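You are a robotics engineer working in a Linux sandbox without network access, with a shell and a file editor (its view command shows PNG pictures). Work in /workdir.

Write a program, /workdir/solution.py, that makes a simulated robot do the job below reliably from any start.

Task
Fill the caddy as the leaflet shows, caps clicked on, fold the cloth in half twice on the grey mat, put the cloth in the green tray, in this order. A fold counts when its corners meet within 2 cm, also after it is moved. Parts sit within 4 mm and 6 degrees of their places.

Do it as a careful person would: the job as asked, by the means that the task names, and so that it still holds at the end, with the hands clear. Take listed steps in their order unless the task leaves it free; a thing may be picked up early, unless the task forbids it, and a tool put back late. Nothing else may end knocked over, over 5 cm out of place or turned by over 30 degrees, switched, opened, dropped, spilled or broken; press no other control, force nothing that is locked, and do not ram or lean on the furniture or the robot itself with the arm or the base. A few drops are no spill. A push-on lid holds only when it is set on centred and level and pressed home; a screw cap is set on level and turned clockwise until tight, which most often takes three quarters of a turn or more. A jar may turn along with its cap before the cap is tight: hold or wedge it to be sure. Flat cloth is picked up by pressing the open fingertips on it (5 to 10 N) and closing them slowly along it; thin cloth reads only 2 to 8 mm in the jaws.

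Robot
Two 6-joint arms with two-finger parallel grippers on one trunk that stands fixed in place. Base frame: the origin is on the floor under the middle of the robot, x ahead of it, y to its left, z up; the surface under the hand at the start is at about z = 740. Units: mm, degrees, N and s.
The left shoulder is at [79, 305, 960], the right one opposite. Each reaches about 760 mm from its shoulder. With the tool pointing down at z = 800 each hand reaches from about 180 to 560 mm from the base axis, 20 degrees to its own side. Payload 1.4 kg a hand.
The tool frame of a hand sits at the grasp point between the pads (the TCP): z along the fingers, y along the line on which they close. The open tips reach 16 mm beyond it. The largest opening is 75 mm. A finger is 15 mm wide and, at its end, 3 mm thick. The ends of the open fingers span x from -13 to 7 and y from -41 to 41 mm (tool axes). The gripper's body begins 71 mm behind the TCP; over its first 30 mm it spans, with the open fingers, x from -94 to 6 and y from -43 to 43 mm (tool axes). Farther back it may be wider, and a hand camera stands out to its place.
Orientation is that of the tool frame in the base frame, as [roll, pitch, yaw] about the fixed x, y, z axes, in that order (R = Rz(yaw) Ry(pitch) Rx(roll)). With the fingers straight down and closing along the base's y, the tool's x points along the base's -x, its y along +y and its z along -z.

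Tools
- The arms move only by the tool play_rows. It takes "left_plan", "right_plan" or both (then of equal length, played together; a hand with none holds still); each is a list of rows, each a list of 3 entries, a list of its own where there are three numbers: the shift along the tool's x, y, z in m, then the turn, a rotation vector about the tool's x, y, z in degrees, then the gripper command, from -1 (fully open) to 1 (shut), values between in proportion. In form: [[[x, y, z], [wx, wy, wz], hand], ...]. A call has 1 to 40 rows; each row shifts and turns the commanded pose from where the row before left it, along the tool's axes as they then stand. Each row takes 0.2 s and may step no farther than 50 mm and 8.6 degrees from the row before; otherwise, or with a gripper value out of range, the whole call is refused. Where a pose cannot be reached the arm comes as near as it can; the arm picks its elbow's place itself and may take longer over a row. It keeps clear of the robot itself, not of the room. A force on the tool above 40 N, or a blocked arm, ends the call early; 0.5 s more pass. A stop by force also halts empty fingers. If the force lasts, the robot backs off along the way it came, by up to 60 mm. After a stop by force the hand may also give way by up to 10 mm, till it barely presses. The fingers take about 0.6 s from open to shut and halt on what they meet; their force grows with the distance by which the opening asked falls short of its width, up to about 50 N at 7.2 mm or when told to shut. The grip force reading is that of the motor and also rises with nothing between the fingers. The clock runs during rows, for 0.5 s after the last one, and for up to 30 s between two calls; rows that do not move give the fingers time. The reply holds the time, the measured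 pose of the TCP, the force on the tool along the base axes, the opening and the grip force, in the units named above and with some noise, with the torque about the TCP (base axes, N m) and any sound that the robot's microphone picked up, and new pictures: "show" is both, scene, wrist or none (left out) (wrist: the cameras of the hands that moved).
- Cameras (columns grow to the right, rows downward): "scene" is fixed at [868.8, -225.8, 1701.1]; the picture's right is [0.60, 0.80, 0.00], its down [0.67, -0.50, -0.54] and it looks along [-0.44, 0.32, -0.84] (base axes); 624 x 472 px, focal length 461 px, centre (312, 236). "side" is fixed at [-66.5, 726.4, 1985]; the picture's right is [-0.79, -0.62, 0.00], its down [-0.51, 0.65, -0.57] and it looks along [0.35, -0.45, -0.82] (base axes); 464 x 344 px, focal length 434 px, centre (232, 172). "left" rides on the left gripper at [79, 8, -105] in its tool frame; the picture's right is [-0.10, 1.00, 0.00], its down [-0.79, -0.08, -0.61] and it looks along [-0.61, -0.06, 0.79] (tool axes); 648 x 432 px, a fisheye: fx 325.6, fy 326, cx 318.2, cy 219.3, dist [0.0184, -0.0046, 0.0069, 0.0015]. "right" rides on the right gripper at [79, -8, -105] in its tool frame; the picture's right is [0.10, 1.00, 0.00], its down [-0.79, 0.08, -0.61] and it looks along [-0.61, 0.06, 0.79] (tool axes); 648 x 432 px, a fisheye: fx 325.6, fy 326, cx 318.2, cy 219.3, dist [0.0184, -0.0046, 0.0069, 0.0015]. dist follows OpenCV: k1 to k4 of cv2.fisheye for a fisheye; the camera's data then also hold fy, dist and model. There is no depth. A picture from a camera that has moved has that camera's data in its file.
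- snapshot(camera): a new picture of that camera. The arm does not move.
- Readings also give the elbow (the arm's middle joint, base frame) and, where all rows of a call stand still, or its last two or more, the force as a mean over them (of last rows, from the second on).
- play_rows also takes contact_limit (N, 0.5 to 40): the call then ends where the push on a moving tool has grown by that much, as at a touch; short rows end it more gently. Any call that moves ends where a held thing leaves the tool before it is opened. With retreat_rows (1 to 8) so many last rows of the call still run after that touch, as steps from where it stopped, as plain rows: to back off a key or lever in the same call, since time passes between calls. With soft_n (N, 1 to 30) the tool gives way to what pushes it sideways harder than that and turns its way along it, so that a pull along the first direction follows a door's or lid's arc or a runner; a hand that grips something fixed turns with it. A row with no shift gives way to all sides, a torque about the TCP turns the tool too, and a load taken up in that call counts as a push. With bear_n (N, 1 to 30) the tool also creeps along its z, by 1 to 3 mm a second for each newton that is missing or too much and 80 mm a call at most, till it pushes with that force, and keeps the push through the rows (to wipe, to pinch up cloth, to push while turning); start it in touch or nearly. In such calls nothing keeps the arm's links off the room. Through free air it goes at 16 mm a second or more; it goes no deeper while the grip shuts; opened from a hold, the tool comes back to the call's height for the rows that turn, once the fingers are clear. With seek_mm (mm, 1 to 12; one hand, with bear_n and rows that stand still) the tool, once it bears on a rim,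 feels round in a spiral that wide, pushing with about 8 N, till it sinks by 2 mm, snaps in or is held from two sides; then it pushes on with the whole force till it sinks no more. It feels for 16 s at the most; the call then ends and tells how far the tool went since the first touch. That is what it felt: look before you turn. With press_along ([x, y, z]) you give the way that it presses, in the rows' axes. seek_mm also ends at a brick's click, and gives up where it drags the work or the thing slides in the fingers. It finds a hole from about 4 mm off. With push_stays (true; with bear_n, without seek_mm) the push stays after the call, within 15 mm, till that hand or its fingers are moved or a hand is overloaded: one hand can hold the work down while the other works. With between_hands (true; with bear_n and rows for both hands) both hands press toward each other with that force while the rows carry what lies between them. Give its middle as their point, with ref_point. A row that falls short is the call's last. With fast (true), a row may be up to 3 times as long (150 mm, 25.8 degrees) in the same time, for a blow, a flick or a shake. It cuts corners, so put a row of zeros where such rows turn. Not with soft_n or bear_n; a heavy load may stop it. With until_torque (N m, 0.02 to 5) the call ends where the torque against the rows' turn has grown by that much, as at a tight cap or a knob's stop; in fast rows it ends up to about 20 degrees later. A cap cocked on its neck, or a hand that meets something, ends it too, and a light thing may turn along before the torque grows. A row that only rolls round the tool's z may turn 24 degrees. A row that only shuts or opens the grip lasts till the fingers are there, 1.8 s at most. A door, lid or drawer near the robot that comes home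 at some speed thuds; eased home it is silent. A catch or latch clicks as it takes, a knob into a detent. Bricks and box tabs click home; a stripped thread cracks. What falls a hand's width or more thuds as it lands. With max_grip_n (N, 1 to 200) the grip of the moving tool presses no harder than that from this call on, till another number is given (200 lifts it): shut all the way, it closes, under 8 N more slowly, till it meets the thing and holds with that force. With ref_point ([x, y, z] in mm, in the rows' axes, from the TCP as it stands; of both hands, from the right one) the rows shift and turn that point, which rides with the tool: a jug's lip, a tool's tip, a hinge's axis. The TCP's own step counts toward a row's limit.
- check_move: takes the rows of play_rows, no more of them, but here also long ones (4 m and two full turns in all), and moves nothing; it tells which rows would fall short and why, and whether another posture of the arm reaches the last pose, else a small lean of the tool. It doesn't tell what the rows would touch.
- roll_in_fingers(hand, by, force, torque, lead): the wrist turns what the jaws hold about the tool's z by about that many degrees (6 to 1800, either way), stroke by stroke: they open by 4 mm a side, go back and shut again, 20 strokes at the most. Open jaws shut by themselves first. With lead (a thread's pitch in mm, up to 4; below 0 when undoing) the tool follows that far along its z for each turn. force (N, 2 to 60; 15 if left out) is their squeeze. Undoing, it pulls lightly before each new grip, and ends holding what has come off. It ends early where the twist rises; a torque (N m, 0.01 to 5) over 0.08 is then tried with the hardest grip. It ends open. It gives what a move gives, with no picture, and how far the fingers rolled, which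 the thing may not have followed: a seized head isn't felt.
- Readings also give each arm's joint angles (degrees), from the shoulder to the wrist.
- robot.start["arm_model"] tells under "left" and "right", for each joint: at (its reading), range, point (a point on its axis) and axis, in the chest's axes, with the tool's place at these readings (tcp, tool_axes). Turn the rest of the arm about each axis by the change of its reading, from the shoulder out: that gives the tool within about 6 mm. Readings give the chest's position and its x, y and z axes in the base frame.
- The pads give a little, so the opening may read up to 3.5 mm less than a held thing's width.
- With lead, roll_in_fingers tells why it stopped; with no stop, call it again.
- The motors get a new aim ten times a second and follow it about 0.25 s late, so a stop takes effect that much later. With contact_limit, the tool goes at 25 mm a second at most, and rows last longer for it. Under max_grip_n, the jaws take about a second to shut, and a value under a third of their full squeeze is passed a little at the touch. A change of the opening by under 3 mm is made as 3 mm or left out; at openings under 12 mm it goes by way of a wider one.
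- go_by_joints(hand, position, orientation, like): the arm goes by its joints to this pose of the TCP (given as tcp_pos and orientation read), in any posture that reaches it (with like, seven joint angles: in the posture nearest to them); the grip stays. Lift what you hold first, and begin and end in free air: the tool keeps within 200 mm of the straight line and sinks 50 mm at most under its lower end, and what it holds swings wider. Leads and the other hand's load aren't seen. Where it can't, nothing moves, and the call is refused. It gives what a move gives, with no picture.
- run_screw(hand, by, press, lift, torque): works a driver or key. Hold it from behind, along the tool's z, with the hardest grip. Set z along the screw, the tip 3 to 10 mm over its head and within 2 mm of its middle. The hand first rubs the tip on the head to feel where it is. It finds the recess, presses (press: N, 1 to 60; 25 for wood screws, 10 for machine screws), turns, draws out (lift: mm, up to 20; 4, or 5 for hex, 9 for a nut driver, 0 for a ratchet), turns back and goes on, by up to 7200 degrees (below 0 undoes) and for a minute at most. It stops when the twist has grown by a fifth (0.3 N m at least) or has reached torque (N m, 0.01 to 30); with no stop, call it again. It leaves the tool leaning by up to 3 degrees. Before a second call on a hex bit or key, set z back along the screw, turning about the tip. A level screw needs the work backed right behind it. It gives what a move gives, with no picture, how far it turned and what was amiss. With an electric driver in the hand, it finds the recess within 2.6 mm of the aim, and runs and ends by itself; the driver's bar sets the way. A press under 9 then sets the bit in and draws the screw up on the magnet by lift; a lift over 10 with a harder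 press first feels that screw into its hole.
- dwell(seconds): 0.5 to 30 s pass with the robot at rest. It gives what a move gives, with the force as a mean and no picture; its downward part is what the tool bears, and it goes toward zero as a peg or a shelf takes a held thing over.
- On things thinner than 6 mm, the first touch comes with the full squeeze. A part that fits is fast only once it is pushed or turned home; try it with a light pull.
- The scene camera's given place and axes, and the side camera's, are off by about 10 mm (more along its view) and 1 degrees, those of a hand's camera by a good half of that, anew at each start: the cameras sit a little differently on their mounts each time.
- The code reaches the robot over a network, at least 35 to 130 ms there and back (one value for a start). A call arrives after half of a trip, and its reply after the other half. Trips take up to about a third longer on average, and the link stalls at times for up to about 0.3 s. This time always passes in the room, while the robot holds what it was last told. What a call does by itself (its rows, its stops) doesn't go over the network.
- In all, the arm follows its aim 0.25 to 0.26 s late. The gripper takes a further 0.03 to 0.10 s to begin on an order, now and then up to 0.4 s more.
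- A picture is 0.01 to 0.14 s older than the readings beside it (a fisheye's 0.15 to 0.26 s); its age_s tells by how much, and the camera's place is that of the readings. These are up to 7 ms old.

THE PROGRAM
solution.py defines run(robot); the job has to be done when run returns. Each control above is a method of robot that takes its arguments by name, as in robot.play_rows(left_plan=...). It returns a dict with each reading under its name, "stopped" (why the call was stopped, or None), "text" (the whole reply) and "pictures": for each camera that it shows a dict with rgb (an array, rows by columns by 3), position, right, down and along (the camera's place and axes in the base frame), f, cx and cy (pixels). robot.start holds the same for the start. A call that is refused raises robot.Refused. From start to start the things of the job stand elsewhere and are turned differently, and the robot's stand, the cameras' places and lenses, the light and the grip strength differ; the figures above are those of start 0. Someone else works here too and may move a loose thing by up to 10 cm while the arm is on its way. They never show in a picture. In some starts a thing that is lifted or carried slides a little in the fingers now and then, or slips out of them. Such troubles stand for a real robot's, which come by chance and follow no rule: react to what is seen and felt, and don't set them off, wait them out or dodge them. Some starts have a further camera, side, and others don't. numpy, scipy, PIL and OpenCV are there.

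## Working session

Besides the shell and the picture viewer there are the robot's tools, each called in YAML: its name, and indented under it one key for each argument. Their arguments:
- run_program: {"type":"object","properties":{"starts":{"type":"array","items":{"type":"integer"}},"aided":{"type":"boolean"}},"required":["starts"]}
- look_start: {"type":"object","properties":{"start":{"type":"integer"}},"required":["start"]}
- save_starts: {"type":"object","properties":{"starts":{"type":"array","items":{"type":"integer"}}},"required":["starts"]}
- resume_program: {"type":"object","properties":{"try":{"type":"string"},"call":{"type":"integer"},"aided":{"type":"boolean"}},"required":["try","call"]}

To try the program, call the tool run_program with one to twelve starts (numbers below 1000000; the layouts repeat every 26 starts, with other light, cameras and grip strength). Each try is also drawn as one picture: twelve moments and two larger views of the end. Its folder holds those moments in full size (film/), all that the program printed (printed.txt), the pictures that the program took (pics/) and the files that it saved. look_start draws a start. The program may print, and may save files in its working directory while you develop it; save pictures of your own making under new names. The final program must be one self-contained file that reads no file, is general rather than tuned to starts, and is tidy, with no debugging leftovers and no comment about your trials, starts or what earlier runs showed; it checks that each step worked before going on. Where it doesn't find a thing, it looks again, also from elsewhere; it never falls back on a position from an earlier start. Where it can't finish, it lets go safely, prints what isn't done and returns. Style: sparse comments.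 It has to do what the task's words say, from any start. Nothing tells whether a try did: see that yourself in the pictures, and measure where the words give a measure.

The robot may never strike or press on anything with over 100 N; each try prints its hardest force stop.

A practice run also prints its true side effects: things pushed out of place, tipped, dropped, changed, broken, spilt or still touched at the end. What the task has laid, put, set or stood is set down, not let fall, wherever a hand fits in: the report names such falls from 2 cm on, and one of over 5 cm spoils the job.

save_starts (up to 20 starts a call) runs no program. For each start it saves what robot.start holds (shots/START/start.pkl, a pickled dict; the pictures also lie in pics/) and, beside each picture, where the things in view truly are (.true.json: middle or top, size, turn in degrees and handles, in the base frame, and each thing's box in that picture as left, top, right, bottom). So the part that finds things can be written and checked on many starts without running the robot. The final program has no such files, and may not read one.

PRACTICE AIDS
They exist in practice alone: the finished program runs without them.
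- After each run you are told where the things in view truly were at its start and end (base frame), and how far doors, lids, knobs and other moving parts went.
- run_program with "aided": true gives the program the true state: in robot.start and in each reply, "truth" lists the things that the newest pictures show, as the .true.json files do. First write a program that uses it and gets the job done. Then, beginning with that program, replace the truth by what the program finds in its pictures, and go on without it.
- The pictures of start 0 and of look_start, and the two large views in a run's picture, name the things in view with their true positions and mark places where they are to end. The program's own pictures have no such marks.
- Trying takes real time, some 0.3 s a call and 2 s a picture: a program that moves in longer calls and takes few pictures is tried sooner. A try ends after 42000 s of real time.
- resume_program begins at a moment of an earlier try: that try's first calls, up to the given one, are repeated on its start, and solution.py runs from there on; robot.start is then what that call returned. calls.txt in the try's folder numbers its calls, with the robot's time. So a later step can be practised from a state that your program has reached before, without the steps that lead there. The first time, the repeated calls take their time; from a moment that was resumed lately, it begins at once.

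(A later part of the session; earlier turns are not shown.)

```bash
cd /workdir && wc -l src/*.py && sed -n 1,260p src/l_pinch.py
```

```text
   110 src/a_kin.py
   109 src/b_shapes.py
   152 src/c_arm.py
   190 src/d_view.py
   156 src/e_calib.py
   239 src/f_things.py
   152 src/g_motion.py
   109 src/h_survey.py
   198 src/i_plan.py
   333 src/j_hands.py
   165 src/k_caddy.py
   233 src/l_pinch.py
   403 src/m_cloth.py
    39 src/n_run.py
  2588 total
TIP = np.array([.75, 0, 16])
LEANS = range(-30, 61, 3)
HELD = 1.1
THICK = {1: 1.5, 2: 2.6, 4: 3.3}
PRESS = {1: (2, 8), 2: (1.5, 3.5), 4: (3.5, 10)}


def fingertip(R):
    """The lowest point of the shut fingers, in the tool's axes."""
    return TIP + np.multiply.outer(np.clip(R[..., 2, 0] / .1, -1, 1), [-6.25, 0, 0])


def slant(tool):
    return float(np.degrees(np.arccos(-tool.R[2, 2])))


def within_reach(arm, tool):
    """The pose, tilted about the fingertips if the arm does not reach it otherwise."""
    tip = tool * Pose(TIP)
    tilts = np.outer(sorted(range(-20, 31, 2), key=abs), unit(np.cross(tip.p - SHOULDER[arm.side], UP)))
    tools = Pose(tip.p, turn(tilts) @ tip.R) * Pose(-TIP)
    return tools[int(np.argmax(arm.slack(arm.joints(tools)) > -3))]


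def persist(move, *args, **options):
    """Goes on with a move during which the cloth may leave the fingers."""
    for _ in range(3):
        with suppress(Slipped):
            return move(*args, **options)


def level(spot, z=MAT):
    return np.r_[spot[:2], z]


def cloth_corner(views, rough, one, other, z, radius=40.):
    """Where the cloth's edges that face the two directions meet near a spot; None if that is out of sight."""
    grid = Map(rough[0] - 2 * radius, rough[0] + 2 * radius, rough[1] - 2 * radius, rough[1] + 2 * radius, 1.)
    layers = tint(grid.layers(views, z), 'cloth')
    blue = cv2.morphologyEx(np.uint8(cv2.GaussianBlur(np.float32(consensus(layers)), (0, 0), .8) > .5), cv2.MORPH_OPEN, np.ones((3, 3), np.uint8))
    _, labels, stats, _ = cv2.connectedComponentsWithStats(blue)
    if stats[1:, 4].max(initial=0) < 500:
        return None
    points = grid.spots(z)[labels == 1 + stats[1:, 4].argmax()]
    tip = points[(points @ (one + other)).argmax()]
    near = points[norm(points - tip) < 20] - tip
    corner = tip + one * np.percentile(near @ one, 99.5) + other * np.percentile(near @ other, 99.5)
    unseen = np.isnan(layers).all(0)[norm(grid.xy - corner[:2]) < 5]
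    return None if unseen.any() or norm((corner - rough)[:2]) > radius else level(corner)


def top_corner(view, rough, out, radius):
    """The tip of the pack's top layer near a corner that points a way, by the shade along its edges; None if it is not seen."""
    grid = Map(-80, 25, -80, 25, .5)
    spots = rough + grid.spots(8) @ rot(2, 45 - bearing(out))
    colour, seen = sample(view.colour, view.pixels(spots)), view.sees(spots)
    shade, blue = np.log(colour.sum(-1) + .05), cv2.GaussianBlur(np.float32(tint(colour, 'cloth')), (0, 0), 1.5)
    grain = np.abs(cv2.GaussianBlur(shade, (0, 0), 2) - cv2.GaussianBlur(shade, (0, 0), 4))[(blue > .9) & seen]
    shade /= np.clip(np.median(np.r_[grain, 0]) / .0065, 1, 1.8)
    offsets = Map(-36, 36.1, -36, 36.1, .5).xy
    smear = lambda image, weight: cv2.filter2D(np.float32(image), -1, np.float32(share(weight)))

    def edge(across, along):
        band = lambda image, at: smear(image, np.exp(-((across - at) / .8) ** 2 - (along / 4) ** 2)[50:-50, 50:-50])
        step = band(shade, -1.2) - band(shade, 1.2) - .3 * (band(shade, -4) - band(shade, 4))
        on_cloth = band(blue, 2.5) ** 2
        sure = (np.clip((step - .012) / .04, 0, 1) * on_cloth + .45 * (1 - on_cloth)) * band(blue, -2) ** 2 * (band(seen, 0) > .99)
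        return smear(sure, np.exp(-(across / .6) ** 2 + along / 25) * (along < 0))

    one, other = (np.max([edge(*np.moveaxis(axes @ rot(2, angle)[:2, :2], -1, 0)) for angle in range(-21, 22, 3)], 0) for axes in (offsets, offsets[..., ::-1]))
    score = (2 * np.sqrt(np.abs(one * other)) - .001 * grid.xy.sum(-1)) * (norm(grid.xy + radius / 4) < radius)
    return level(spots.reshape(-1, 3)[score.argmax()], rough[2]) if score.max() > .6 else None


def blueness(view, spots):
    """The share of the spots in sight that have the cloth's colour."""
    seen = view.sees(spots)
    return float(np.sum(tint(sample(view.colour, view.pixels(spots)), 'cloth') * seen) / max(seen.sum(), 1))


class Pincher(Filler):
    """Picks up, carries and smooths cloth."""

    def tip(self, arm):
        return (arm.tool() * Pose(TIP)).p

    def off_mat(self, spot):
        return np.abs(self.mat.inv().carry(spot[None])[0, :2]).max() - MAT_HALF

    def ground(self, spot):
        return MAT if self.off_mat(spot) < 4 else TABLE

    def posture(self, arm, spot, way, facing, leans=LEANS, pitch=0., width=40., also=(), twists=(0,), apart=True, skip=(), lean=0.):
        """A pose that brings the fingertips to a spot, closing along the way, tilted and twisted as little as reach and room allow.

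        The same axes must also serve at the given shifts from the spot."""
        leaned, pitched, twisted = np.array(list(product(leans, range(-39, 64, 3), twists)), float).T
        R = turn(np.outer(twisted, UP)) @ turn(np.outer(-leaned, np.cross(UP, way))) @ aim(bearing(way) + 90 * facing, pitched)
        tools = Pose(spot - R @ TIP + 6.25 * np.abs(R[:, 2, :1]) * UP, R)
        cost = (leaned - lean) ** 2 + .4 * (pitched - pitch) ** 2 + .5 * twisted ** 2 + (twisted / 6.5) ** 4
        joints = [arm.joints(tools.shifted(shift)) for shift in [0 * UP, *also]]
        good = np.nonzero(np.all([arm.slack(q) >= 4 for q in joints], 0))[0]
        good = good[np.argsort(cost[good])][:800]
        for q in joints * bool(len(good)):
            balls = arm.balls(q[good], width)
            height = np.where(balls[..., 3] > 0, balls[..., 2] - balls[..., 3] - MAT - 15, np.inf).min(-1)
            room = np.minimum(gap(self.obstacles(arm, skip)[1:], balls, 15), height + 5)
            if apart:
                room = np.minimum(room, gap(self.other(arm).solids(), balls, 55) - 40)
            cost[good] += np.where(room > 4, 3 * (15 - room) ** 2, np.inf)
        if np.isinf(cost[good].min(initial=np.inf)):
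            raise Stuck('the cloth is out of reach')
        return tools[good[cost[good].argmin()]]

    def carry(self, vias, step=15., width=None, free=True):
        """Takes each arm straight from pose to pose, all in step, while the fingers may open to a width."""
        paths, last = {arm: [] for arm in vias}, {arm: arm.tool() for arm in vias}
        for goals in zip(*([within_reach(arm, tool) for tool in tools] for arm, tools in vias.items())):
            n = int(max(max(norm(goal.p - last[arm].p) / step, norm(turn_of(last[arm].R.T @ goal.R)) / 5) for arm, goal in zip(vias, goals))) + 1
            for arm, goal in zip(vias, goals):
                path = arm.joints(last[arm].toward(goal, np.arange(n + 1) / n))
                good = np.nonzero(arm.slack(path) > -3)[0]
                if not len(good):
                    raise Stuck('the cloth is out of reach')
                paths[arm] += list(resample(path[good], np.interp(np.arange(1, n + 1), good, np.arange(len(good)))))
                last[arm] = goal
        if width is None:
            self.follow({arm: np.array(path) for arm, path in paths.items()}, free)
        else:
            self.play({arm: arm.orders(path) for arm, path in paths.items()}, [arm.grip] + [jaw(opening) for opening in np.linspace(max(arm.opening, 13), width, len(paths[arm]) - 1)])

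    def touch(self, arm, tool, force, point=None):
        """Lowers the fingertips to a pose and presses with them."""
        point = fingertip(tool.R) if point is None else point
        self.carry({arm: [tool.shifted(12 * UP)]}, 20)
        self.settle(arm, tool.p + tool.R @ point + 10 * UP, point, 1.2)
        self.nudge(arm, -11 * UP, point, free=False)
        self.play({arm: np.linspace(arm.order, self.bearing_on(arm, force, point), 4)[1:]})

    def sideways(self, arm, shift):
        """The change of the motor orders that shifts the fingertips a little."""
        return np.r_[np.linalg.solve(arm.levers(fingertip(arm.tool().R))[:, :3], shift), 0, 0, 0]

    def astride(self, arm, edge, way, facing, depth, layers):
        """The pose and opening with one fingertip outside an edge, clear of the mat's rim, and the other so deep on the cloth."""
        out = min(range(6, 23, 4), key=lambda out: -4 < self.off_mat(edge - out * way) < 10)
        outer, inner, width = self.ground(edge - out * way), self.ground(edge + depth * way) + THICK[layers], depth + out
        spot = level(edge + way * (depth - out) / 2, (outer + inner) / 2)
        tool = self.posture(arm, spot, way, facing, [np.degrees((inner - outer) / width)], width=width, also=[40 * UP, way * width / 2])
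        return tool.shifted(level(tool.R[:, 0], 0) * np.clip(25 * tool.R[2, 0], K('side', -9), 4.5)), width

    def rise(self, arm, height=35.):
        goal = self.tip(arm) + height * UP
        for _ in range(3):
            with suppress(Halted):
                return self.nudge(arm, goal - self.tip(arm), TIP, 3)

    def hover(self, arm, tool, width):
        self.grip(arm, width, max_grip_n=200)
        self.travel(arm, arm.joints(tool.shifted(40 * UP)))

    def watch(self, arm, spot, offset=200 * UP):
        """A picture of a spot from about so far off, past the open fingers."""
        draw = lambda low, high: self.chance.uniform(low, high, 4000)
        R = turn(np.degrees(np.arccos(unit(offset)[2])) * unit(np.cross(UP, offset))) @ aim(draw(-180, 180), draw(-40, 5), draw(-22, 22))
        offsets = -norm(offset) * R @ SIGHT
        q = arm.joints(Pose(spot + offsets - R @ arm.mount.p, R))
        cost, good = norm((q - arm.q) * EFFORT) / 6 + norm(offsets - offset), np.nonzero(arm.slack(q) > 5)[0]
        good = good[np.argsort(cost[good])][:300]
        if len(good):
            balls = arm.balls(q[good], OPEN)
            good = good[(gap(self.obstacles(arm), balls) > 12) & (gap(self.other(arm).solids(), balls, 50) > 40)]
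        if not len(good):
            raise Stuck('no camera can be brought over the cloth')
        self.travel(arm, q[good[0]])
        self.grip(arm, OPEN)
        return self.look(arm)

    def drag(self, arm, goal):
        """Slides fingertips that bear on the cloth."""
        for _ in range(3):
            miss = level(goal - self.tip(arm), 0)
            if norm(miss) > 2.5:
                self.play({arm: arm.order + np.outer([.33, .67, 1], self.sideways(arm, miss))})

    def pat(self, arm, spot, out, force=3.5, shift=0 * UP):
        """Presses the shut fingers on the cloth, and slides its top layer along."""
        tool = self.posture(arm, spot, np.cross(UP, out), -1, [0], 8, 0, [40 * UP, shift], (0, -8, 8, -16, 16))
        self.hover(arm, tool, 0)
        self.touch(arm, tool, -force * UP)
        for goal in np.linspace(self.tip(arm), self.tip(arm) + shift, int(norm(shift) / 20) + 2)[1:]:
            self.drag(arm, goal)
        self.relax(arm)
        self.rise(arm)

    def scoop(self, arm, tool, way, layers):
        """The inner finger holds the cloth down while the outer one sweeps the edge up against it; tells whether that caught it.

        The hand's lean keeps the outer finger on the ground, also up the mat's edge."""
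        self.touch(arm, tool, PRESS[layers] @ np.array([way, -UP]))
        self.fingers(arm, way)  # dev
        widths, tool = np.r_[np.linspace(arm.opening, 13, int(arm.opening / 5)), 0, 0, 0], arm.tool()
        pin = self.tip(arm) + way * arm.opening / 2
        drops = [self.ground(pin) + THICK[layers] - self.ground(pin - (width - 6 * (width < widths[0])) * way) for width in widths]
        leans = np.degrees(drops / np.maximum(widths, 16) - drops[0] / widths[0]).clip(max=90 * (layers > 1 or drops[0] > THICK[1] + 1))
        tools = Pose(pin - np.outer(widths / 2, way), turn(np.outer(leans, np.cross(way, UP))) @ tool.R) * Pose(-TIP)
        changes = arm.joints(tools) - arm.joints(tool)
        if not np.isfinite(changes).all():
            changes = np.outer((widths[0] - widths) / 2, self.sideways(arm, way))
        with suppress(Slipped):
            self.play({arm: arm.order + changes[1:]}, [arm.grip] + [jaw(width) for width in widths[1:-1]])
        self.fingers(arm, way)  # dev
        return self.clinch(arm)

    def straddle(self, arm, tool, force):
        """Both fingers slide over the ground and gather what lies between them; tells whether they hold it."""
        self.touch(arm, tool, -7 * UP)
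        self.play({arm: np.linspace(arm.order, self.bearing_on(arm, -force * UP, fingertip(tool.R)), 3)[1:]})
        self.fingers(arm, tool.R[:, 1])  # dev
        widths = np.r_[np.linspace(arm.opening, 13, int(arm.opening / 6))[1:], 0, 0]
        with suppress(Slipped):
            self.play({arm: [arm.order] * len(widths)}, [jaw(width) for width in widths])
        self.fingers(arm, tool.R[:, 1])  # dev
        return self.clinch(arm)

    def clinch(self, arm):
        """Sees that the fingers are shut, and stops pressing down; tells whether they hold cloth."""
        if arm.opening > 5:
            self.grip(arm, 0)
        arm.grasp = self.tip(arm)
        with suppress(Slipped):
            self.relax(arm)
        return HELD < arm.opening < 9
```

```bash
cd /workdir && cat src/j_hands.py | sed -n 1,120p; cat src/h_survey.py
```

```text
SIGHT = unit([-.3, 0, .95])
SQUEEZE = {MARKER: 30, CAP: 30, BOTTLE: 20, ERASER: 25, CADDY: 40}
TIPPED, SHY = 12., 3.3
END_FOR_END = Pose(CAP_LENGTH * UP, rot(1, 180))
ON_TABLE, IN_CADDY, UNMOVED = [6, 6, 1, .4, .4, 6], [1.5, 1.5, 1.5, 1.5, 1.5, 1], [.4, .4, .3, .2, .2, .3]
GRIPPED, SLID, TURNED, ASKEW = [1.5, .7, .6, .5, .8, .5], [3, .7, 3, 1, .5, 1], [4, .7, 2, 1, 5, 1], [5, 1, 5, 5, 5, 3]


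class Hands(Planner):
    """Finds, takes and puts down rigid things."""

    def gaze(self, spot, distance=220., skip=(), along_=None, arms=None, near=None, unlike=()):
        """A picture of a spot: from above, or at a slant along a given direction; and not like earlier views."""
        draw = lambda low, high: self.chance.uniform(low, high, 4000)
        for farthest, arm in product((1.7, 2.4), arms or self.arms):
            R = aim(draw(-130, 130), draw(-40, 65), draw(-40, 40))
            past_load = .55 * np.sign(draw(-1, 1))[:, None] if arm.held and near is None else 0
            rays, far = unit(R @ SIGHT + past_load * R[:, :, 1]), draw(farthest / 2, farthest)
            eyes = spot - (distance * far)[:, None] * rays
            q = arm.joints(Pose(eyes - R @ arm.mount.p, R))
            angle = 5 * (1 + rays[:, 2]) if along_ is None else 8 * np.abs(np.abs(rays @ along_) - .75)
            cost = (norm((q - arm.q) * EFFORT) / 70 if near is None else norm((q - near) * EFFORT) / 15) + 2 * far + angle
            cost += sum(8 * np.maximum(1 - norm(rays - unit(spot - view.pose.p)) / .7, 0) for view in unlike)
            good = np.nonzero((arm.slack(q) > 5) & (rays[:, 2] < -.45) & (q[:, 1] > -30))[0]
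            good = good[np.argsort(cost[good])][:250]
            if len(good):
                if not self.other(arm).held:
                    self.park(self.other(arm))
                balls = arm.balls(q[good], OPEN, arm.load())
                good = good[(gap(self.obstacles(arm), balls) > 22) & (gap(self.other(arm).solids(), balls, 50) > 40)]
                sights = spot - rays[good, None] * np.arange(25., 300, 5)[:, None]
                cost[good] += np.interp(gap(self.scenery(skip), np.dstack([sights, np.zeros(sights.shape[:2])])), [2, 8, 14, 16], [16, 4, 4, 0])
            if len(good):
                self.travel(arm, q[good[cost[good].argmin()]])
                if not arm.held:
                    arm.grip = -1.
                return self.look(arm)
        raise Stuck('no camera can be brought to look there')

    def blockers(self, thing, view):
        held = view.arm.held
        return self.scenery([thing]) + ([solid.at(view.tool * view.arm.hold) for solid in held.shape.solids] if held else [])

    def alike(self, thing):
        return [solid for other in self.markers + self.caps if other is not thing and other.colour == thing.colour for solid in other.solids()]

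    def refit(self, thing, view, reaches=(14, 8, 4, 2), least=.5, hidden_counts=False):
        """Corrects the pose of a thing from a picture; tells whether it was seen there."""
        measure = lambda spread, reaches: fit(thing.shape, thing.pose, [view], spread, reaches, self.blockers(thing, view), about=thing.middle())
        pose, score = measure(IN_CADDY if thing.base else ON_TABLE, reaches)
        if thing is self.caddy and 0 <= score < .7:
            unmoved, doubt = measure(UNMOVED, (3, 2))
            log('   unmoved? %.2f / %.2f' % (doubt, score), pose.p - thing.pose.p)  # dev
            if doubt > score - .15:
                pose, score = unmoved, max(score, doubt)
        self.note('refit', thing, pose, score)  # dev
        if thing.base and thing.shape is MARKER and norm((pose * Pose(MARKER.middle)).p[:2] - thing.middle()[:2]) > 4.3:
            return False
        if score > least:
            self.shift(thing, pose)
        return score > least or hidden_counts and score < 0

    def inspect(self, thing, unlike=()):
        return self.gaze(thing.middle(), 200., [thing], thing.pose.R[:, 2] if thing.shape is CAP else None, unlike=unlike)

    def find(self, thing):
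        """Looks at a thing where it was last seen; failing that, ever wider around."""
        views, last = [], thing.pose and thing.middle()
        for _ in range(3 * bool(thing.pose)):
            views.append(self.inspect(thing, views))
            if self.refit(thing, views[-1], least=.6):
                return views[-1]
            self.locate(thing, views)
        sweeps = [(self.left, self.on_mat(0, 330), 8, 200), (self.left, self.on_mat(0, 100), 8, 200), (self.right, self.on_mat(0, -250), 8, 200)]
        for sweep in [(view.arm, last, 5, 90) for view in views[:1]] + sweeps[::-1 if thing is self.tray else 1]:
            if self.locate(thing, self.tour(*sweep)) and self.refit(thing, view := self.inspect(thing)):
                return view
        raise Lost(f'the {thing.name} was not found')

    def facing(self, cap, view):
        """Above zero where the cap's pose starts at its open end, which looks dark."""
        eye = cap.pose.inv().carry(view.pose.p[None])[0]
        end = CAP_LENGTH * (eye[2] > CAP_LENGTH / 2)
        level = lambda points: sample(view.colour, view.pixels(cap.pose.carry(np.array(points, float)))).max(1) + .005
        centre = np.percentile(level(np.concatenate([circle(0, 0, end, radius, 8) for radius in (1.5, 3.5, 5.5)])), 15)
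        ring, side = np.median(level(circle(0, 0, end, 8.8))), np.median(level([[*(10 * unit(eye[:2])), z] for z in range(8, 33, 6)]))
        log('   cap end %.2f ring %.2f side %.2f' % (centre, ring, side)); self.crop(view, cap.middle(), 'end')  # dev
        plain = np.clip(abs(unit(eye - end * UP)[2]) * 4 - 1, 0, 1)
        return plain * np.clip(np.log(centre / np.sqrt(ring * side) / .53), -.7, .7) * (1 if end else -1)

    def face_cap(self, cap, view):
        views, vote = [view], self.facing(cap, view)
        while abs(vote) < .3 and len(views) < 3:
            views.append(self.inspect(cap, views))
            vote += self.facing(cap, views[-1]) if self.refit(cap, views[-1]) else 0
        if vote < 0:
            cap.pose = cap.pose * END_FOR_END

    def relax(self, arm):
        self.play({arm: np.linspace(arm.order, arm.q, 4)[1:]})
        arm.lead[:] = 0

    def take(self, thing, stance):
        arm, planned = stance.arm, thing.pose
        self.park(self.other(arm))
        self.grip(arm, stance.opening, 1)
        self.travel(arm, arm.joints(stance.tool.shifted(stance.way)))
        view = self.look(arm)
        self.crop(view, thing.middle(), 'pre')  # dev
        if not self.refit(thing, view, hidden_counts=True) or norm((thing.pose * planned.inv() * stance.tool).p - stance.tool.p) > 8:
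            raise Stuck(f'the {thing.name} has moved')
        tool, way = thing.pose * planned.inv() * stance.tool, unit(stance.way)
        tool = Pose(tool.p, rot(2, bearing((tool.R @ stance.tool.R.T)[:, 0])) @ stance.tool.R)
        self.glide(arm, tool.shifted(22 * way))
        self.settle(arm, (tool * Pose(PAD)).p + 22 * way, PAD, 1.5)
        self.glide(arm, tool, 8)
        self.settle(arm, (tool * Pose(PAD)).p, PAD, 1., 2)
        if norm((arm.tool() * Pose(PAD)).p - (tool * Pose(PAD)).p) > 6:
            self.relax(arm)
            self.withdraw(arm, stance.way)
def spot_cloth(picture):
    """Rough place of the cloth in a picture of a fixed camera."""
    red, green, blue = np.moveaxis(picture['rgb'] / np.percentile(picture['rgb'].min(2) + 1., 95), -1, 0)
    count, _, stats, centres = cv2.connectedComponentsWithStats(np.uint8((blue > 1.5 * red) & (blue > 1.1 * green) & (blue > .33)))
    if count < 2 or stats[1:, 4].max() < (picture['f'] / 15) ** 2:
        return None
    u, v = (centres[1 + stats[1:, 4].argmax()] - [picture['cx'], picture['cy']]) / picture['f']
    ray = np.array(picture['along']) + u * np.array(picture['right']) + v * np.array(picture['down'])
    return picture['position'] + ray * (MAT - picture['position'][2]) / ray[2]


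class Survey(Motion):
    """Calibrates the arms and keeps track of what is on the table."""

    def outlooks(self, arm, centre, count, scatter=140.):
        """Joint angles, unlike one another, at which the hand's camera looks down on a part of the table."""
        draw = lambda low, high: self.chance.uniform(low, high, 8000)
        tools = Pose(np.c_[draw(260, 620), centre[1] + draw(-260, 260), draw(925, 1060)], aim(draw(-70, 70), draw(-20, 45), draw(-25, 25)))
        q, eye, ray = arm.joints(tools), (tools * arm.mount).p, tools.R @ unit([-.45, 0, .9])
        miss = norm((eye + ray * ((TABLE - eye[:, 2:]) / ray[:, 2:]) - centre)[:, :2])
        good = np.nonzero((arm.slack(q) > 6) & (ray[:, 2] < -.4) & (q[:, 1] > -25))[0]
        good = good[np.argsort(miss[good])][:600]
        good = good[gap(self.obstacles(arm) + self.other(arm).solids(), arm.balls(q[good], OPEN, arm.load())) > 25]
        q = q[good[:max(np.sum(miss[good] < scatter), 3 * count)]]
        picked = [0]
        while len(picked) < min(count, len(q)):
            picked.append(int(norm((q[:, None] - q[picked]) * [1.5, 1, 1, 1, 1.5, .7]).min(1).argmax()))
        return list(q[picked]) if len(q) else []

    def tour(self, arm, centre, count, scatter=140.):
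        self.park(self.other(arm))
        stops, views = self.outlooks(arm, centre, count, scatter), []
        while stops:
            self.travel(arm, stops.pop(int(np.argmin([norm(q - arm.q) for q in stops]))))
            views.append(self.look(arm))
        return views

    def calibrate(self):
        self.fixtures = [box(170, 2000, -2000, 2000, 0, 875)]
        self.park(self.right)
        self.park(self.left)
        cameras = [name for name in ('scene', 'side') if name in self.robot.start['pictures']]
        spots = (spot_cloth(self.robot.snapshot(camera=name)['pictures'][name]) for name in cameras * 2)
        middle = next((spot for spot in spots if spot is not None), None)
        if middle is None:
            raise Stuck('the cloth was not found')
        self.fixtures += [box(765, 2000, -2000, 2000, 0, 2000), box(-2000, 2000, middle[1] + 710, 2000, 0, 2000)]
        self.mat, self.views, self.landmarks = None, {}, []
        for arm, side in ((self.left, 230), (self.right, -120)):
            for attempt in range(3):
                self.views[arm] = self.tour(arm, middle + [40, side, 0], 18 + 4 * attempt, 160)
                calibration = Calibration(arm, self.views[arm])
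                try:
                    self.mat = calibration.solve(self.mat)
                    break
                except Stuck:
                    calibration.undo()
            else:
                raise Stuck(f'the {arm.side} camera could not be calibrated')
            self.landmarks += list(calibration.landmarks())

    def on_mat(self, x, y, z=0.):
        return self.mat.carry(np.array([[x, y, z]], float))[0]

    def locate(self, thing, views, quorum=.6):
        """Searches the views for a thing, and again in case most of them have it hidden; tells whether it was found."""
        x, y, _ = self.mat.p
        grid = Map(x - 300, x + 400, y - 560, y + 60, 4) if thing.shape is TRAY else Map(x - 290, x + 310, y - 150, y + 590, 2)
        contents = [other for other in self.things if thing in (other.base, other.base and other.base.base)]
        best, others = (None, .55), self.scenery([thing] + contents)
        decoys = self.leaflets + ([] if thing.shape in (BOTTLE, ERASER) else others)
        for guess in guesses(thing, views, grid, [marker.colour for marker in self.markers if marker.base], quorum):
            middle = (guess * Pose(thing.shape.middle)).p
            near = sorted((view for view in views if view.sees(middle[None])[0]), key=lambda view: norm(view.pose.p - middle))
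            riders = [solid.at(guess * thing.pose.inv()) for other in contents for solid in other.solids()]
            found = fit(thing.shape, guess, near[:6], [10, 10, 3, 1, 1, 10], others=others + riders, about=middle)
            if found[1] > best[1] and gap(decoys, carry_balls(found[0], thing.shape.balls)) > -6:
                best = found
        if best[0]:
            self.shift(thing, best[0])
            thing.base = None
        return best[0] is not None or quorum > .5 and self.locate(thing, views, .15)

    def shift(self, thing, pose):
        """Moves a thing, with all that sits in it."""
        for other in self.things:
            if other.base is thing:
                self.shift(other, pose * thing.pose.inv() * other.pose)
        thing.pose = pose

    def furnish(self):
        self.mat = self.mat * flat(0, 0, 0, -90 * round(bearing(self.mat.R[:, 0]) / 90))
        self.caddy, self.tray = Thing('caddy', CADDY), Thing('tray', TRAY, 'green')
        self.bottle, self.eraser = Thing('bottle', BOTTLE, 'orange'), Thing('eraser', ERASER, 'yellow')
        self.markers = [Thing(ink + ' marker', MARKER, ink) for ink in INKS]
        self.caps = [Thing(ink + ' cap', CAP, ink) for ink in INKS]
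        self.things = [self.tray, self.caddy, self.bottle, self.eraser] + self.markers + self.caps
        points = np.array(self.landmarks)
        points = points[(points[:, 2] > TABLE + 20) & (self.mat.inv().carry(points)[:, 0] > MAT_HALF)]
        self.leaflets = boards(points, self.chance)
        self.fixtures = [box(-2000, 2000, -2000, 2000, 0, TABLE), box(-2000, 2000, 760, 2000, -800, 1300).at(self.mat)] + self.leaflets
        self.locate(self.tray, self.views.pop(self.right))
        views = self.views.pop(self.left)
        for thing in self.things[1:]:
            self.locate(thing, views)
        for marker in self.markers:
            if marker.pose:
                level = flat(*marker.pose.p[:2], TABLE, bearing(marker.pose.R[:, 2]))
                self.fixtures += [box(start, end, -24, 24, 0, 10).at(level) for start, end in RACK_BARS]
```

```bash
cd /workdir && cat src/c_arm.py src/g_motion.py
```

```text
FLEX = np.array([0., .035, .065, .13, .35, 0.])
BACKLASH = .11
STICTION = np.array([.24, .25, .2, .15, .15, .15])
STIFFNESS = np.radians([80e3, 80e3, 80e3, 10e3, 10e3, 10e3])
LINK_MASS = [0., 1.47, .98, .47, .4, .8]
OPEN = 75.


class Stuck(Exception):
    """A step that did not work."""


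class Lost(Stuck):
    """A thing that is nowhere to be seen."""


class Halted(Stuck):
    """A move that ended early."""


class Short(Halted):
    """A move that the robot has cut short as out of reach."""


class Slipped(Halted):
    """A thing that has left the fingers."""


def joint_axes(frames):
    return [frame[..., k] for frame, k in zip(frames, (2, 1, 1, 1, 2, 0))]


def drift(offsets):
    """The shift and the turn about the shoulder by which the readings make up for the joints' offsets at the fingertips."""
    a, b, c, d, e, f = offsets
    return np.array([4.3 * c + 4.1 * d + 1.5, -1.1 * e - .6 * f, b + 2.1 * c - .6 * d - 1]), np.radians([0, -.85 * (b + 1) - .2 * c, -a - .27 * e])


def deviation(side, q, offsets):
    """Degrees by which the links stand off the readings: by offsets, their own weight, and drift, which fades as the arm stretches."""
    origins, frames, _, _ = chain(side, q)
    axes = joint_axes(frames)
    centres = [origins[0], (origins[1] + origins[2]) / 2, (origins[2] + origins[3]) / 2 + 20 * frames[2][..., 2],
               (origins[3] + origins[4]) / 2, origins[4] + 20 * frames[4][..., 0], origins[4] + frames[5] @ [80., 0., -10.]]
    moments = [sum(LINK_MASS[k] * (centres[k] - origins[j]) for k in range(j, 6)) for j in range(6)]
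    torque = np.stack([.00981 * np.cross(moment, axis)[..., 2] for moment, axis in zip(moments, axes)], -1)
    screws = np.stack([np.concatenate([np.cross(axis, origins[0] - origin), axis], -1) for axis, origin in zip(axes, origins)], -1)
    bend = np.degrees(np.linalg.solve(screws, np.concatenate(drift(offsets))[:, None] + 0 * screws[..., :1])[..., 0])
    return offsets + FLEX * torque + BACKLASH * np.tanh(torque / .05) + bend / np.maximum(np.abs(bend).max(-1, keepdims=True) / 8.3, 1)


class Arm:
    """One arm. Its joint angles are those of the motors; its poses are true ones, as far as it is calibrated."""

    def __init__(self, side, reply):
        self.side = side
        self.offsets = np.zeros(6)
        self.mount = Pose(*MOUNT[side])
        self.base = Pose()
        self.lens = Lens(reply['pictures'][side])
        self.lead = np.zeros(6)
        self.grip = -1.
        self.held = self.hold = self.grasp = None
        self.read(reply)
        self.order = self.q.copy()

    def read(self, reply):
        self.q = inverse(self.side, *pose_of(reply, self.side))
        if not np.all(np.abs(self.q - joints_of(reply, self.side)) < 3):
            self.q = joints_of(reply, self.side)
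        self.q[0] -= BACKLASH * self.lead[0]
        self.opening = reply[self.side + '_grip_width']
        self.force = np.array(reply.get(self.side + '_mean force', reply[self.side + '_ft_force']), float)

    def tool(self, q=None):
        q = self.q if q is None else q
        return self.base * Pose(*forward(self.side, q + deviation(self.side, q, self.offsets)))

    def joints(self, tool):
        local = (self.base.inv() * tool)[...]
        true = inverse(self.side, local.p, local.R)
        q = true - deviation(self.side, true - self.offsets + [0, 0, 4, 0, 0, 0], self.offsets)
        for part in (.9, .8):
            q = q + part * (true - deviation(self.side, q, self.offsets) - q)
        return q

    def slack(self, q):
        """Degrees left to the nearest joint limit (the stretched elbow counts as one)."""
        stretched = 20 + np.clip(.8 * drift(self.offsets)[0][0], 0, 8)
        room = np.minimum(q - Q_LOW - [0, 0, stretched, 0, 0, 0], Q_HIGH - q).min(-1)
        return np.where(np.isnan(room), -99., room)

    def balls(self, q, opening, load=None):
        """Balls that cover the arm from the elbow on, and what it holds."""
        origins, frames, *tool = chain(self.side, q + deviation(self.side, q, self.offsets))
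        fore = [origins[2] + frames[2] @ [x, 0., z] for x, z in ((0, 0), (60, 55), (120, 60), (180, 60), (245, 60))]
        centres = self.base.carry(np.stack(fore + [origins[4], origins[4] + 55 * frames[4][..., 2]], -2))
        radii = np.broadcast_to(np.array([48., 38, 36, 36, 44, 44, 42])[:, None], centres.shape[:-1] + (1,))
        hand = hand_balls(self.side, opening)
        hand = hand if load is None else np.r_[hand, load]
        return np.concatenate([carry_balls(self.base * Pose(*tool), hand), np.concatenate([centres, radii], -1)], -2)

    def load(self):
        return carry_balls(self.hold, self.held.shape.balls) if self.held else None

    def solids(self):
        """The arm as an obstacle for the other one."""
        balls, half = self.balls(self.q, self.opening)[-8:], self.opening / 2
        balls = np.r_[balls, [[*(balls[1, :3] + SHOULDER[self.side]) / 2, 70]]]
        hand = [box(-97, 9, -47, 47, -103, -69), box(0, 97, -26, 26, -123, -87)]
        hand += [box(x, 7, -half - thick, half + thick, z - 18, z) for x, thick, z in ((-24, 5, 16), (-43, 12, -2), (-62, 19, -20), (-88, 27, -38), (-88, 27, -52))]
        return [Solid(Pose(centre), [0, 0, 0], pad=r) for *centre, r in balls] + [solid.at(self.tool()) for solid in hand]

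    def levers(self, point, q=None):
        """Millimetres that a point of the tool moves for a degree of each joint."""
        q = self.q if q is None else q
        return ((self.tool(q + .01 * np.eye(6)) * Pose(point)).p - (self.tool(q) * Pose(point)).p).T / .01

    def line(self, goal, step=25., start=None):
        start = start or self.tool()
        n = int(max(norm(goal.p - start.p) / step, norm(turn_of(start.R.T @ goal.R)) / 5)) + 1
        return self.joints(start.toward(goal, np.arange(1, n + 1) / n))

    def sweep(self, vias, step=30.):
        """A path through joint space, in steps that rows can take."""
        path, start = [], self.q
        for via in vias:
            poses = self.tool(np.linspace(start, via, 25))
            shift = norm(np.diff(poses.p, axis=0)).max()
            swing = norm(turn_of(np.swapaxes(poses.R[:-1], 1, 2) @ poses.R[1:])).max()
            ticks = np.linspace(0, 1, int(24 * max(shift / step, swing / 6)) + 2)
            path += list(start + np.outer(np.r_[ticks[1] / 2, ticks[1:-1], 1 - ticks[1] / 3, 1], via - start))
            start = via

    def orders(self, path):
        """Motor orders for a path: each joint is led by as much as friction keeps it back."""
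        orders, last = [], self.q
        for q in path:
            moved = np.abs(q - last) > .02
            self.lead = np.where(moved, np.sign(q - last), self.lead)
            last = np.where(moved, q, last)
            orders.append(last + STICTION * self.lead)
        return np.array(orders)

    def steps(self, orders):
        poses = Pose(*forward(self.side, np.r_[[self.order], orders]))
        steps = poses[:-1].inv() * poses[1:]
        return steps.p, turn_of(steps.R)

    def rows(self, orders, grips):
        return [[(p / 1000).tolist(), w.tolist(), float(g)] for p, w, g in zip(*self.steps(orders), grips)]
PARK = {'left': np.array([10., -28., 98., 85., 0., 0.]), 'right': np.array([-25., -28., 98., 85., 0., 0.])}
EFFORT = np.array([1.5, 1.5, 1., .7, .7, .4])
ROBOT = [box(-100, 170, -430, 430, 785, 860), rod(860, 1800, 50)] + [rod(-100, 40, 62).at(Pose(p)) for p in SHOULDER.values()]


def jaw(width):
    return float(np.clip(1 - 2 * width / OPEN, -1, 1))


def resample(values, times):
    return np.stack([np.interp(times, np.arange(len(values)), column) for column in np.transpose(values)], -1)


class Motion:
    """Moves the arms among the obstacles."""

    def __init__(self, robot):
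        self.robot = robot
        self.left, self.right = self.arms = [Arm(side, robot.start) for side in ('left', 'right')]
        self.fixtures, self.things = [], []
        self.chance = np.random.default_rng(1)
        self.snaps = 0

    def other(self, arm):
        return self.right if arm is self.left else self.left

    def scenery(self, skip=()):
        return [solid for thing in self.things if thing not in skip and all(thing is not arm.held for arm in self.arms)
                for solid in thing.solids()]

    def obstacles(self, arm, skip=()):
        return self.fixtures + [solid.at(arm.base) for solid in ROBOT] + self.scenery(skip)

    def play(self, orders, grips=None, **options):
        """Sends each arm its motor orders, cut into rows that the robot accepts."""
        if not all(np.isfinite(o).all() for o in orders.values()):
            raise Stuck('a pose is out of reach')
        orders = {arm: np.clip(o, Q_LOW + .3, Q_HIGH - .3) for arm, o in orders.items()}
        sizes = [np.maximum(norm(shift) / 42, norm(swing) / 7.5) for shift, swing in (arm.steps(o) for arm, o in orders.items())]
        times = np.concatenate([k + np.arange(1, n + 1) / n for k, n in enumerate(np.max(sizes, 0).astype(int) + 1)])
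        rows = {arm: resample(np.c_[np.r_[[arm.order], o], np.r_[arm.grip, [arm.grip] * len(o) if grips is None else grips]], times)
                for arm, o in orders.items()}
        for part in np.array_split(np.arange(len(times)), (len(times) + 39) // 40):
            plans = {arm.side + '_plan': arm.rows(r[part, :6], r[part, 6]) for arm, r in rows.items()}
            try:
                reply = self.robot.play_rows(**plans, **options)
            except self.robot.Refused as refusal:
                raise Stuck(str(refusal))
            self.snaps += any(line.startswith('heard') and ('snap' in line or 'click' in line) for line in reply['text'].splitlines())
            for arm, r in rows.items():
                arm.order, arm.grip = r[part[-1], :6], r[part[-1], 6]
                arm.read(reply)
            if reply['stopped'] or 'fell short' in reply['text'] or 'out of reach' in reply['text']:
                for arm in rows:
                    arm.order = arm.q.copy()
                if not reply['stopped']:
                    raise Short('a pose was out of reach')
                raise (Slipped if 'held thing' in reply['text'] else Halted)(reply['stopped'])
        return reply

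    def follow(self, paths, free=True):
        """Takes the arms along paths of joint angles; in free air, what they miss corrects the next orders."""
        self.play({arm: arm.orders(path) for arm, path in paths.items()})
        for arm, path in paths.items():
            if free and arm.force[2] < 6:
                arm.order = arm.order + .4 * np.clip(arm.q - path[-1], -1.5, 1.5)

    def glide(self, arm, goal, step=20., free=True):
        path = arm.line(goal, step)
        if arm.slack(path).min() < -1:
            raise Stuck('a straight move is out of reach')
        self.follow({arm: path}, free)

    def nudge(self, arm, shift, point=(0., 0., 0.), rows=1, free=True):
        """Shifts a point of the tool a little, by the three strong joints, which move more finely than the wrist."""
        change = np.linalg.solve(arm.levers(point)[:, :3], shift)
        moved = np.r_[np.abs(change) > .025, [False] * 3]
        path = arm.q + np.outer(np.arange(1, rows + 1) / rows, np.r_[change, 0, 0, 0] * moved)
        self.play({arm: np.where(moved, arm.orders(path), arm.order)})
        if free and arm.force[2] < 6:
            arm.order = arm.order + .5 * moved * np.clip(arm.q - path[-1], -1, 1)

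    def settle(self, arm, target, point=(0., 0., 0.), within=.7, tries=4):
        for _ in range(tries):
            miss = target - (arm.tool() * Pose(point)).p
            if norm(miss * [1, 1, .5]) < within:
                break
            self.nudge(arm, miss, point, int(norm(miss) / 10) + 1)

    def grip(self, arm, width, rows=4, **options):
        for _ in range(3):
            with suppress(Halted):
                return self.play({arm: [arm.order] * rows}, [jaw(width)] * rows, **options)
        raise Stuck('the fingers do not move')

    def bearing_on(self, arm, force, point):
        """Motor orders with which a point of the tool pushes with a force on what it touches."""
        give = np.degrees(force @ arm.levers(point)) / STIFFNESS
        arm.lead = np.sign(give)
        return arm.q + give + STICTION * np.tanh(give / .3)

    def look(self, arm):
        reply = self.play({arm: [arm.order]}, show='wrist')
        return View(arm, reply['pictures'][arm.side]['rgb'])

    def route(self, arm, goal, margin=25.):
        """Joint angles to pass on a free way to the goal."""
        solids, load = self.obstacles(arm) + self.other(arm).solids(), arm.load()
        ends = np.array([arm.q, goal])
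        tools = arm.tool(ends)
        near = gap(solids, arm.balls(ends, arm.opening, load), margin)
        if near[1] < -8:
            raise Stuck('something is in the way of the arm')

        def clear(q):
            way = norm(arm.tool(q).p[:, None] - tools.p)
            need = np.minimum((near + .2 * way).min(1), margin) - 2
            return (gap(solids, arm.balls(q, arm.opening, load), margin) >= need) & (arm.slack(q) >= min(0, arm.slack(ends).min()))

        nodes = [ends - [0, lift, 0, 0, 0, 0] for lift in (5, 10, 17, 25, 35)]
        nodes += [arm.joints(tools.shifted(way * d)) for d in (30, 70, 130) for way in (UP, -tools.R[..., 2], UP - tools.R[..., 2])]
        nodes += [np.c_[ends[:, 0], [PARK[arm.side][1:]] * 2]]
        nodes += [ends - [0, 12, 0, 0, 0, 0] + self.chance.normal(0, 12, (2, 6)) / EFFORT for _ in range(20)]
        nodes = np.concatenate(nodes)
        nodes = nodes[arm.slack(nodes) > 0]
        nodes = np.r_[ends, nodes[clear(nodes)]]
        cost, passed = norm((nodes[:, None] - nodes) * EFFORT) + 4, set()
        while True:
            length, before = sparse.csgraph.dijkstra(cost, False, 1, True)
            if np.isinf(length[0]):
                raise Stuck('there is no free way for the arm')
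            way = [0]
            while way[-1] != 1:
                way.append(before[way[-1]])
            for a, b in zip(way, way[1:]):
                if (a, b) not in passed and not clear(np.linspace(nodes[a], nodes[b], int(cost[a, b] / 1.5) + 2)).all():
                    cost[a, b] = cost[b, a] = 0
                    break
                passed.add((a, b))
            else:
                return nodes[way[1:]]

    def travel(self, arm, goal):
        for _ in range(3):
            with suppress(Short):
                if np.abs(goal - arm.q).max() > 1:
                    self.follow({arm: arm.sweep(self.route(arm, goal))})
                return
        raise Stuck('a pose is out of reach')

    def park(self, arm):
        self.travel(arm, PARK[arm.side])
```

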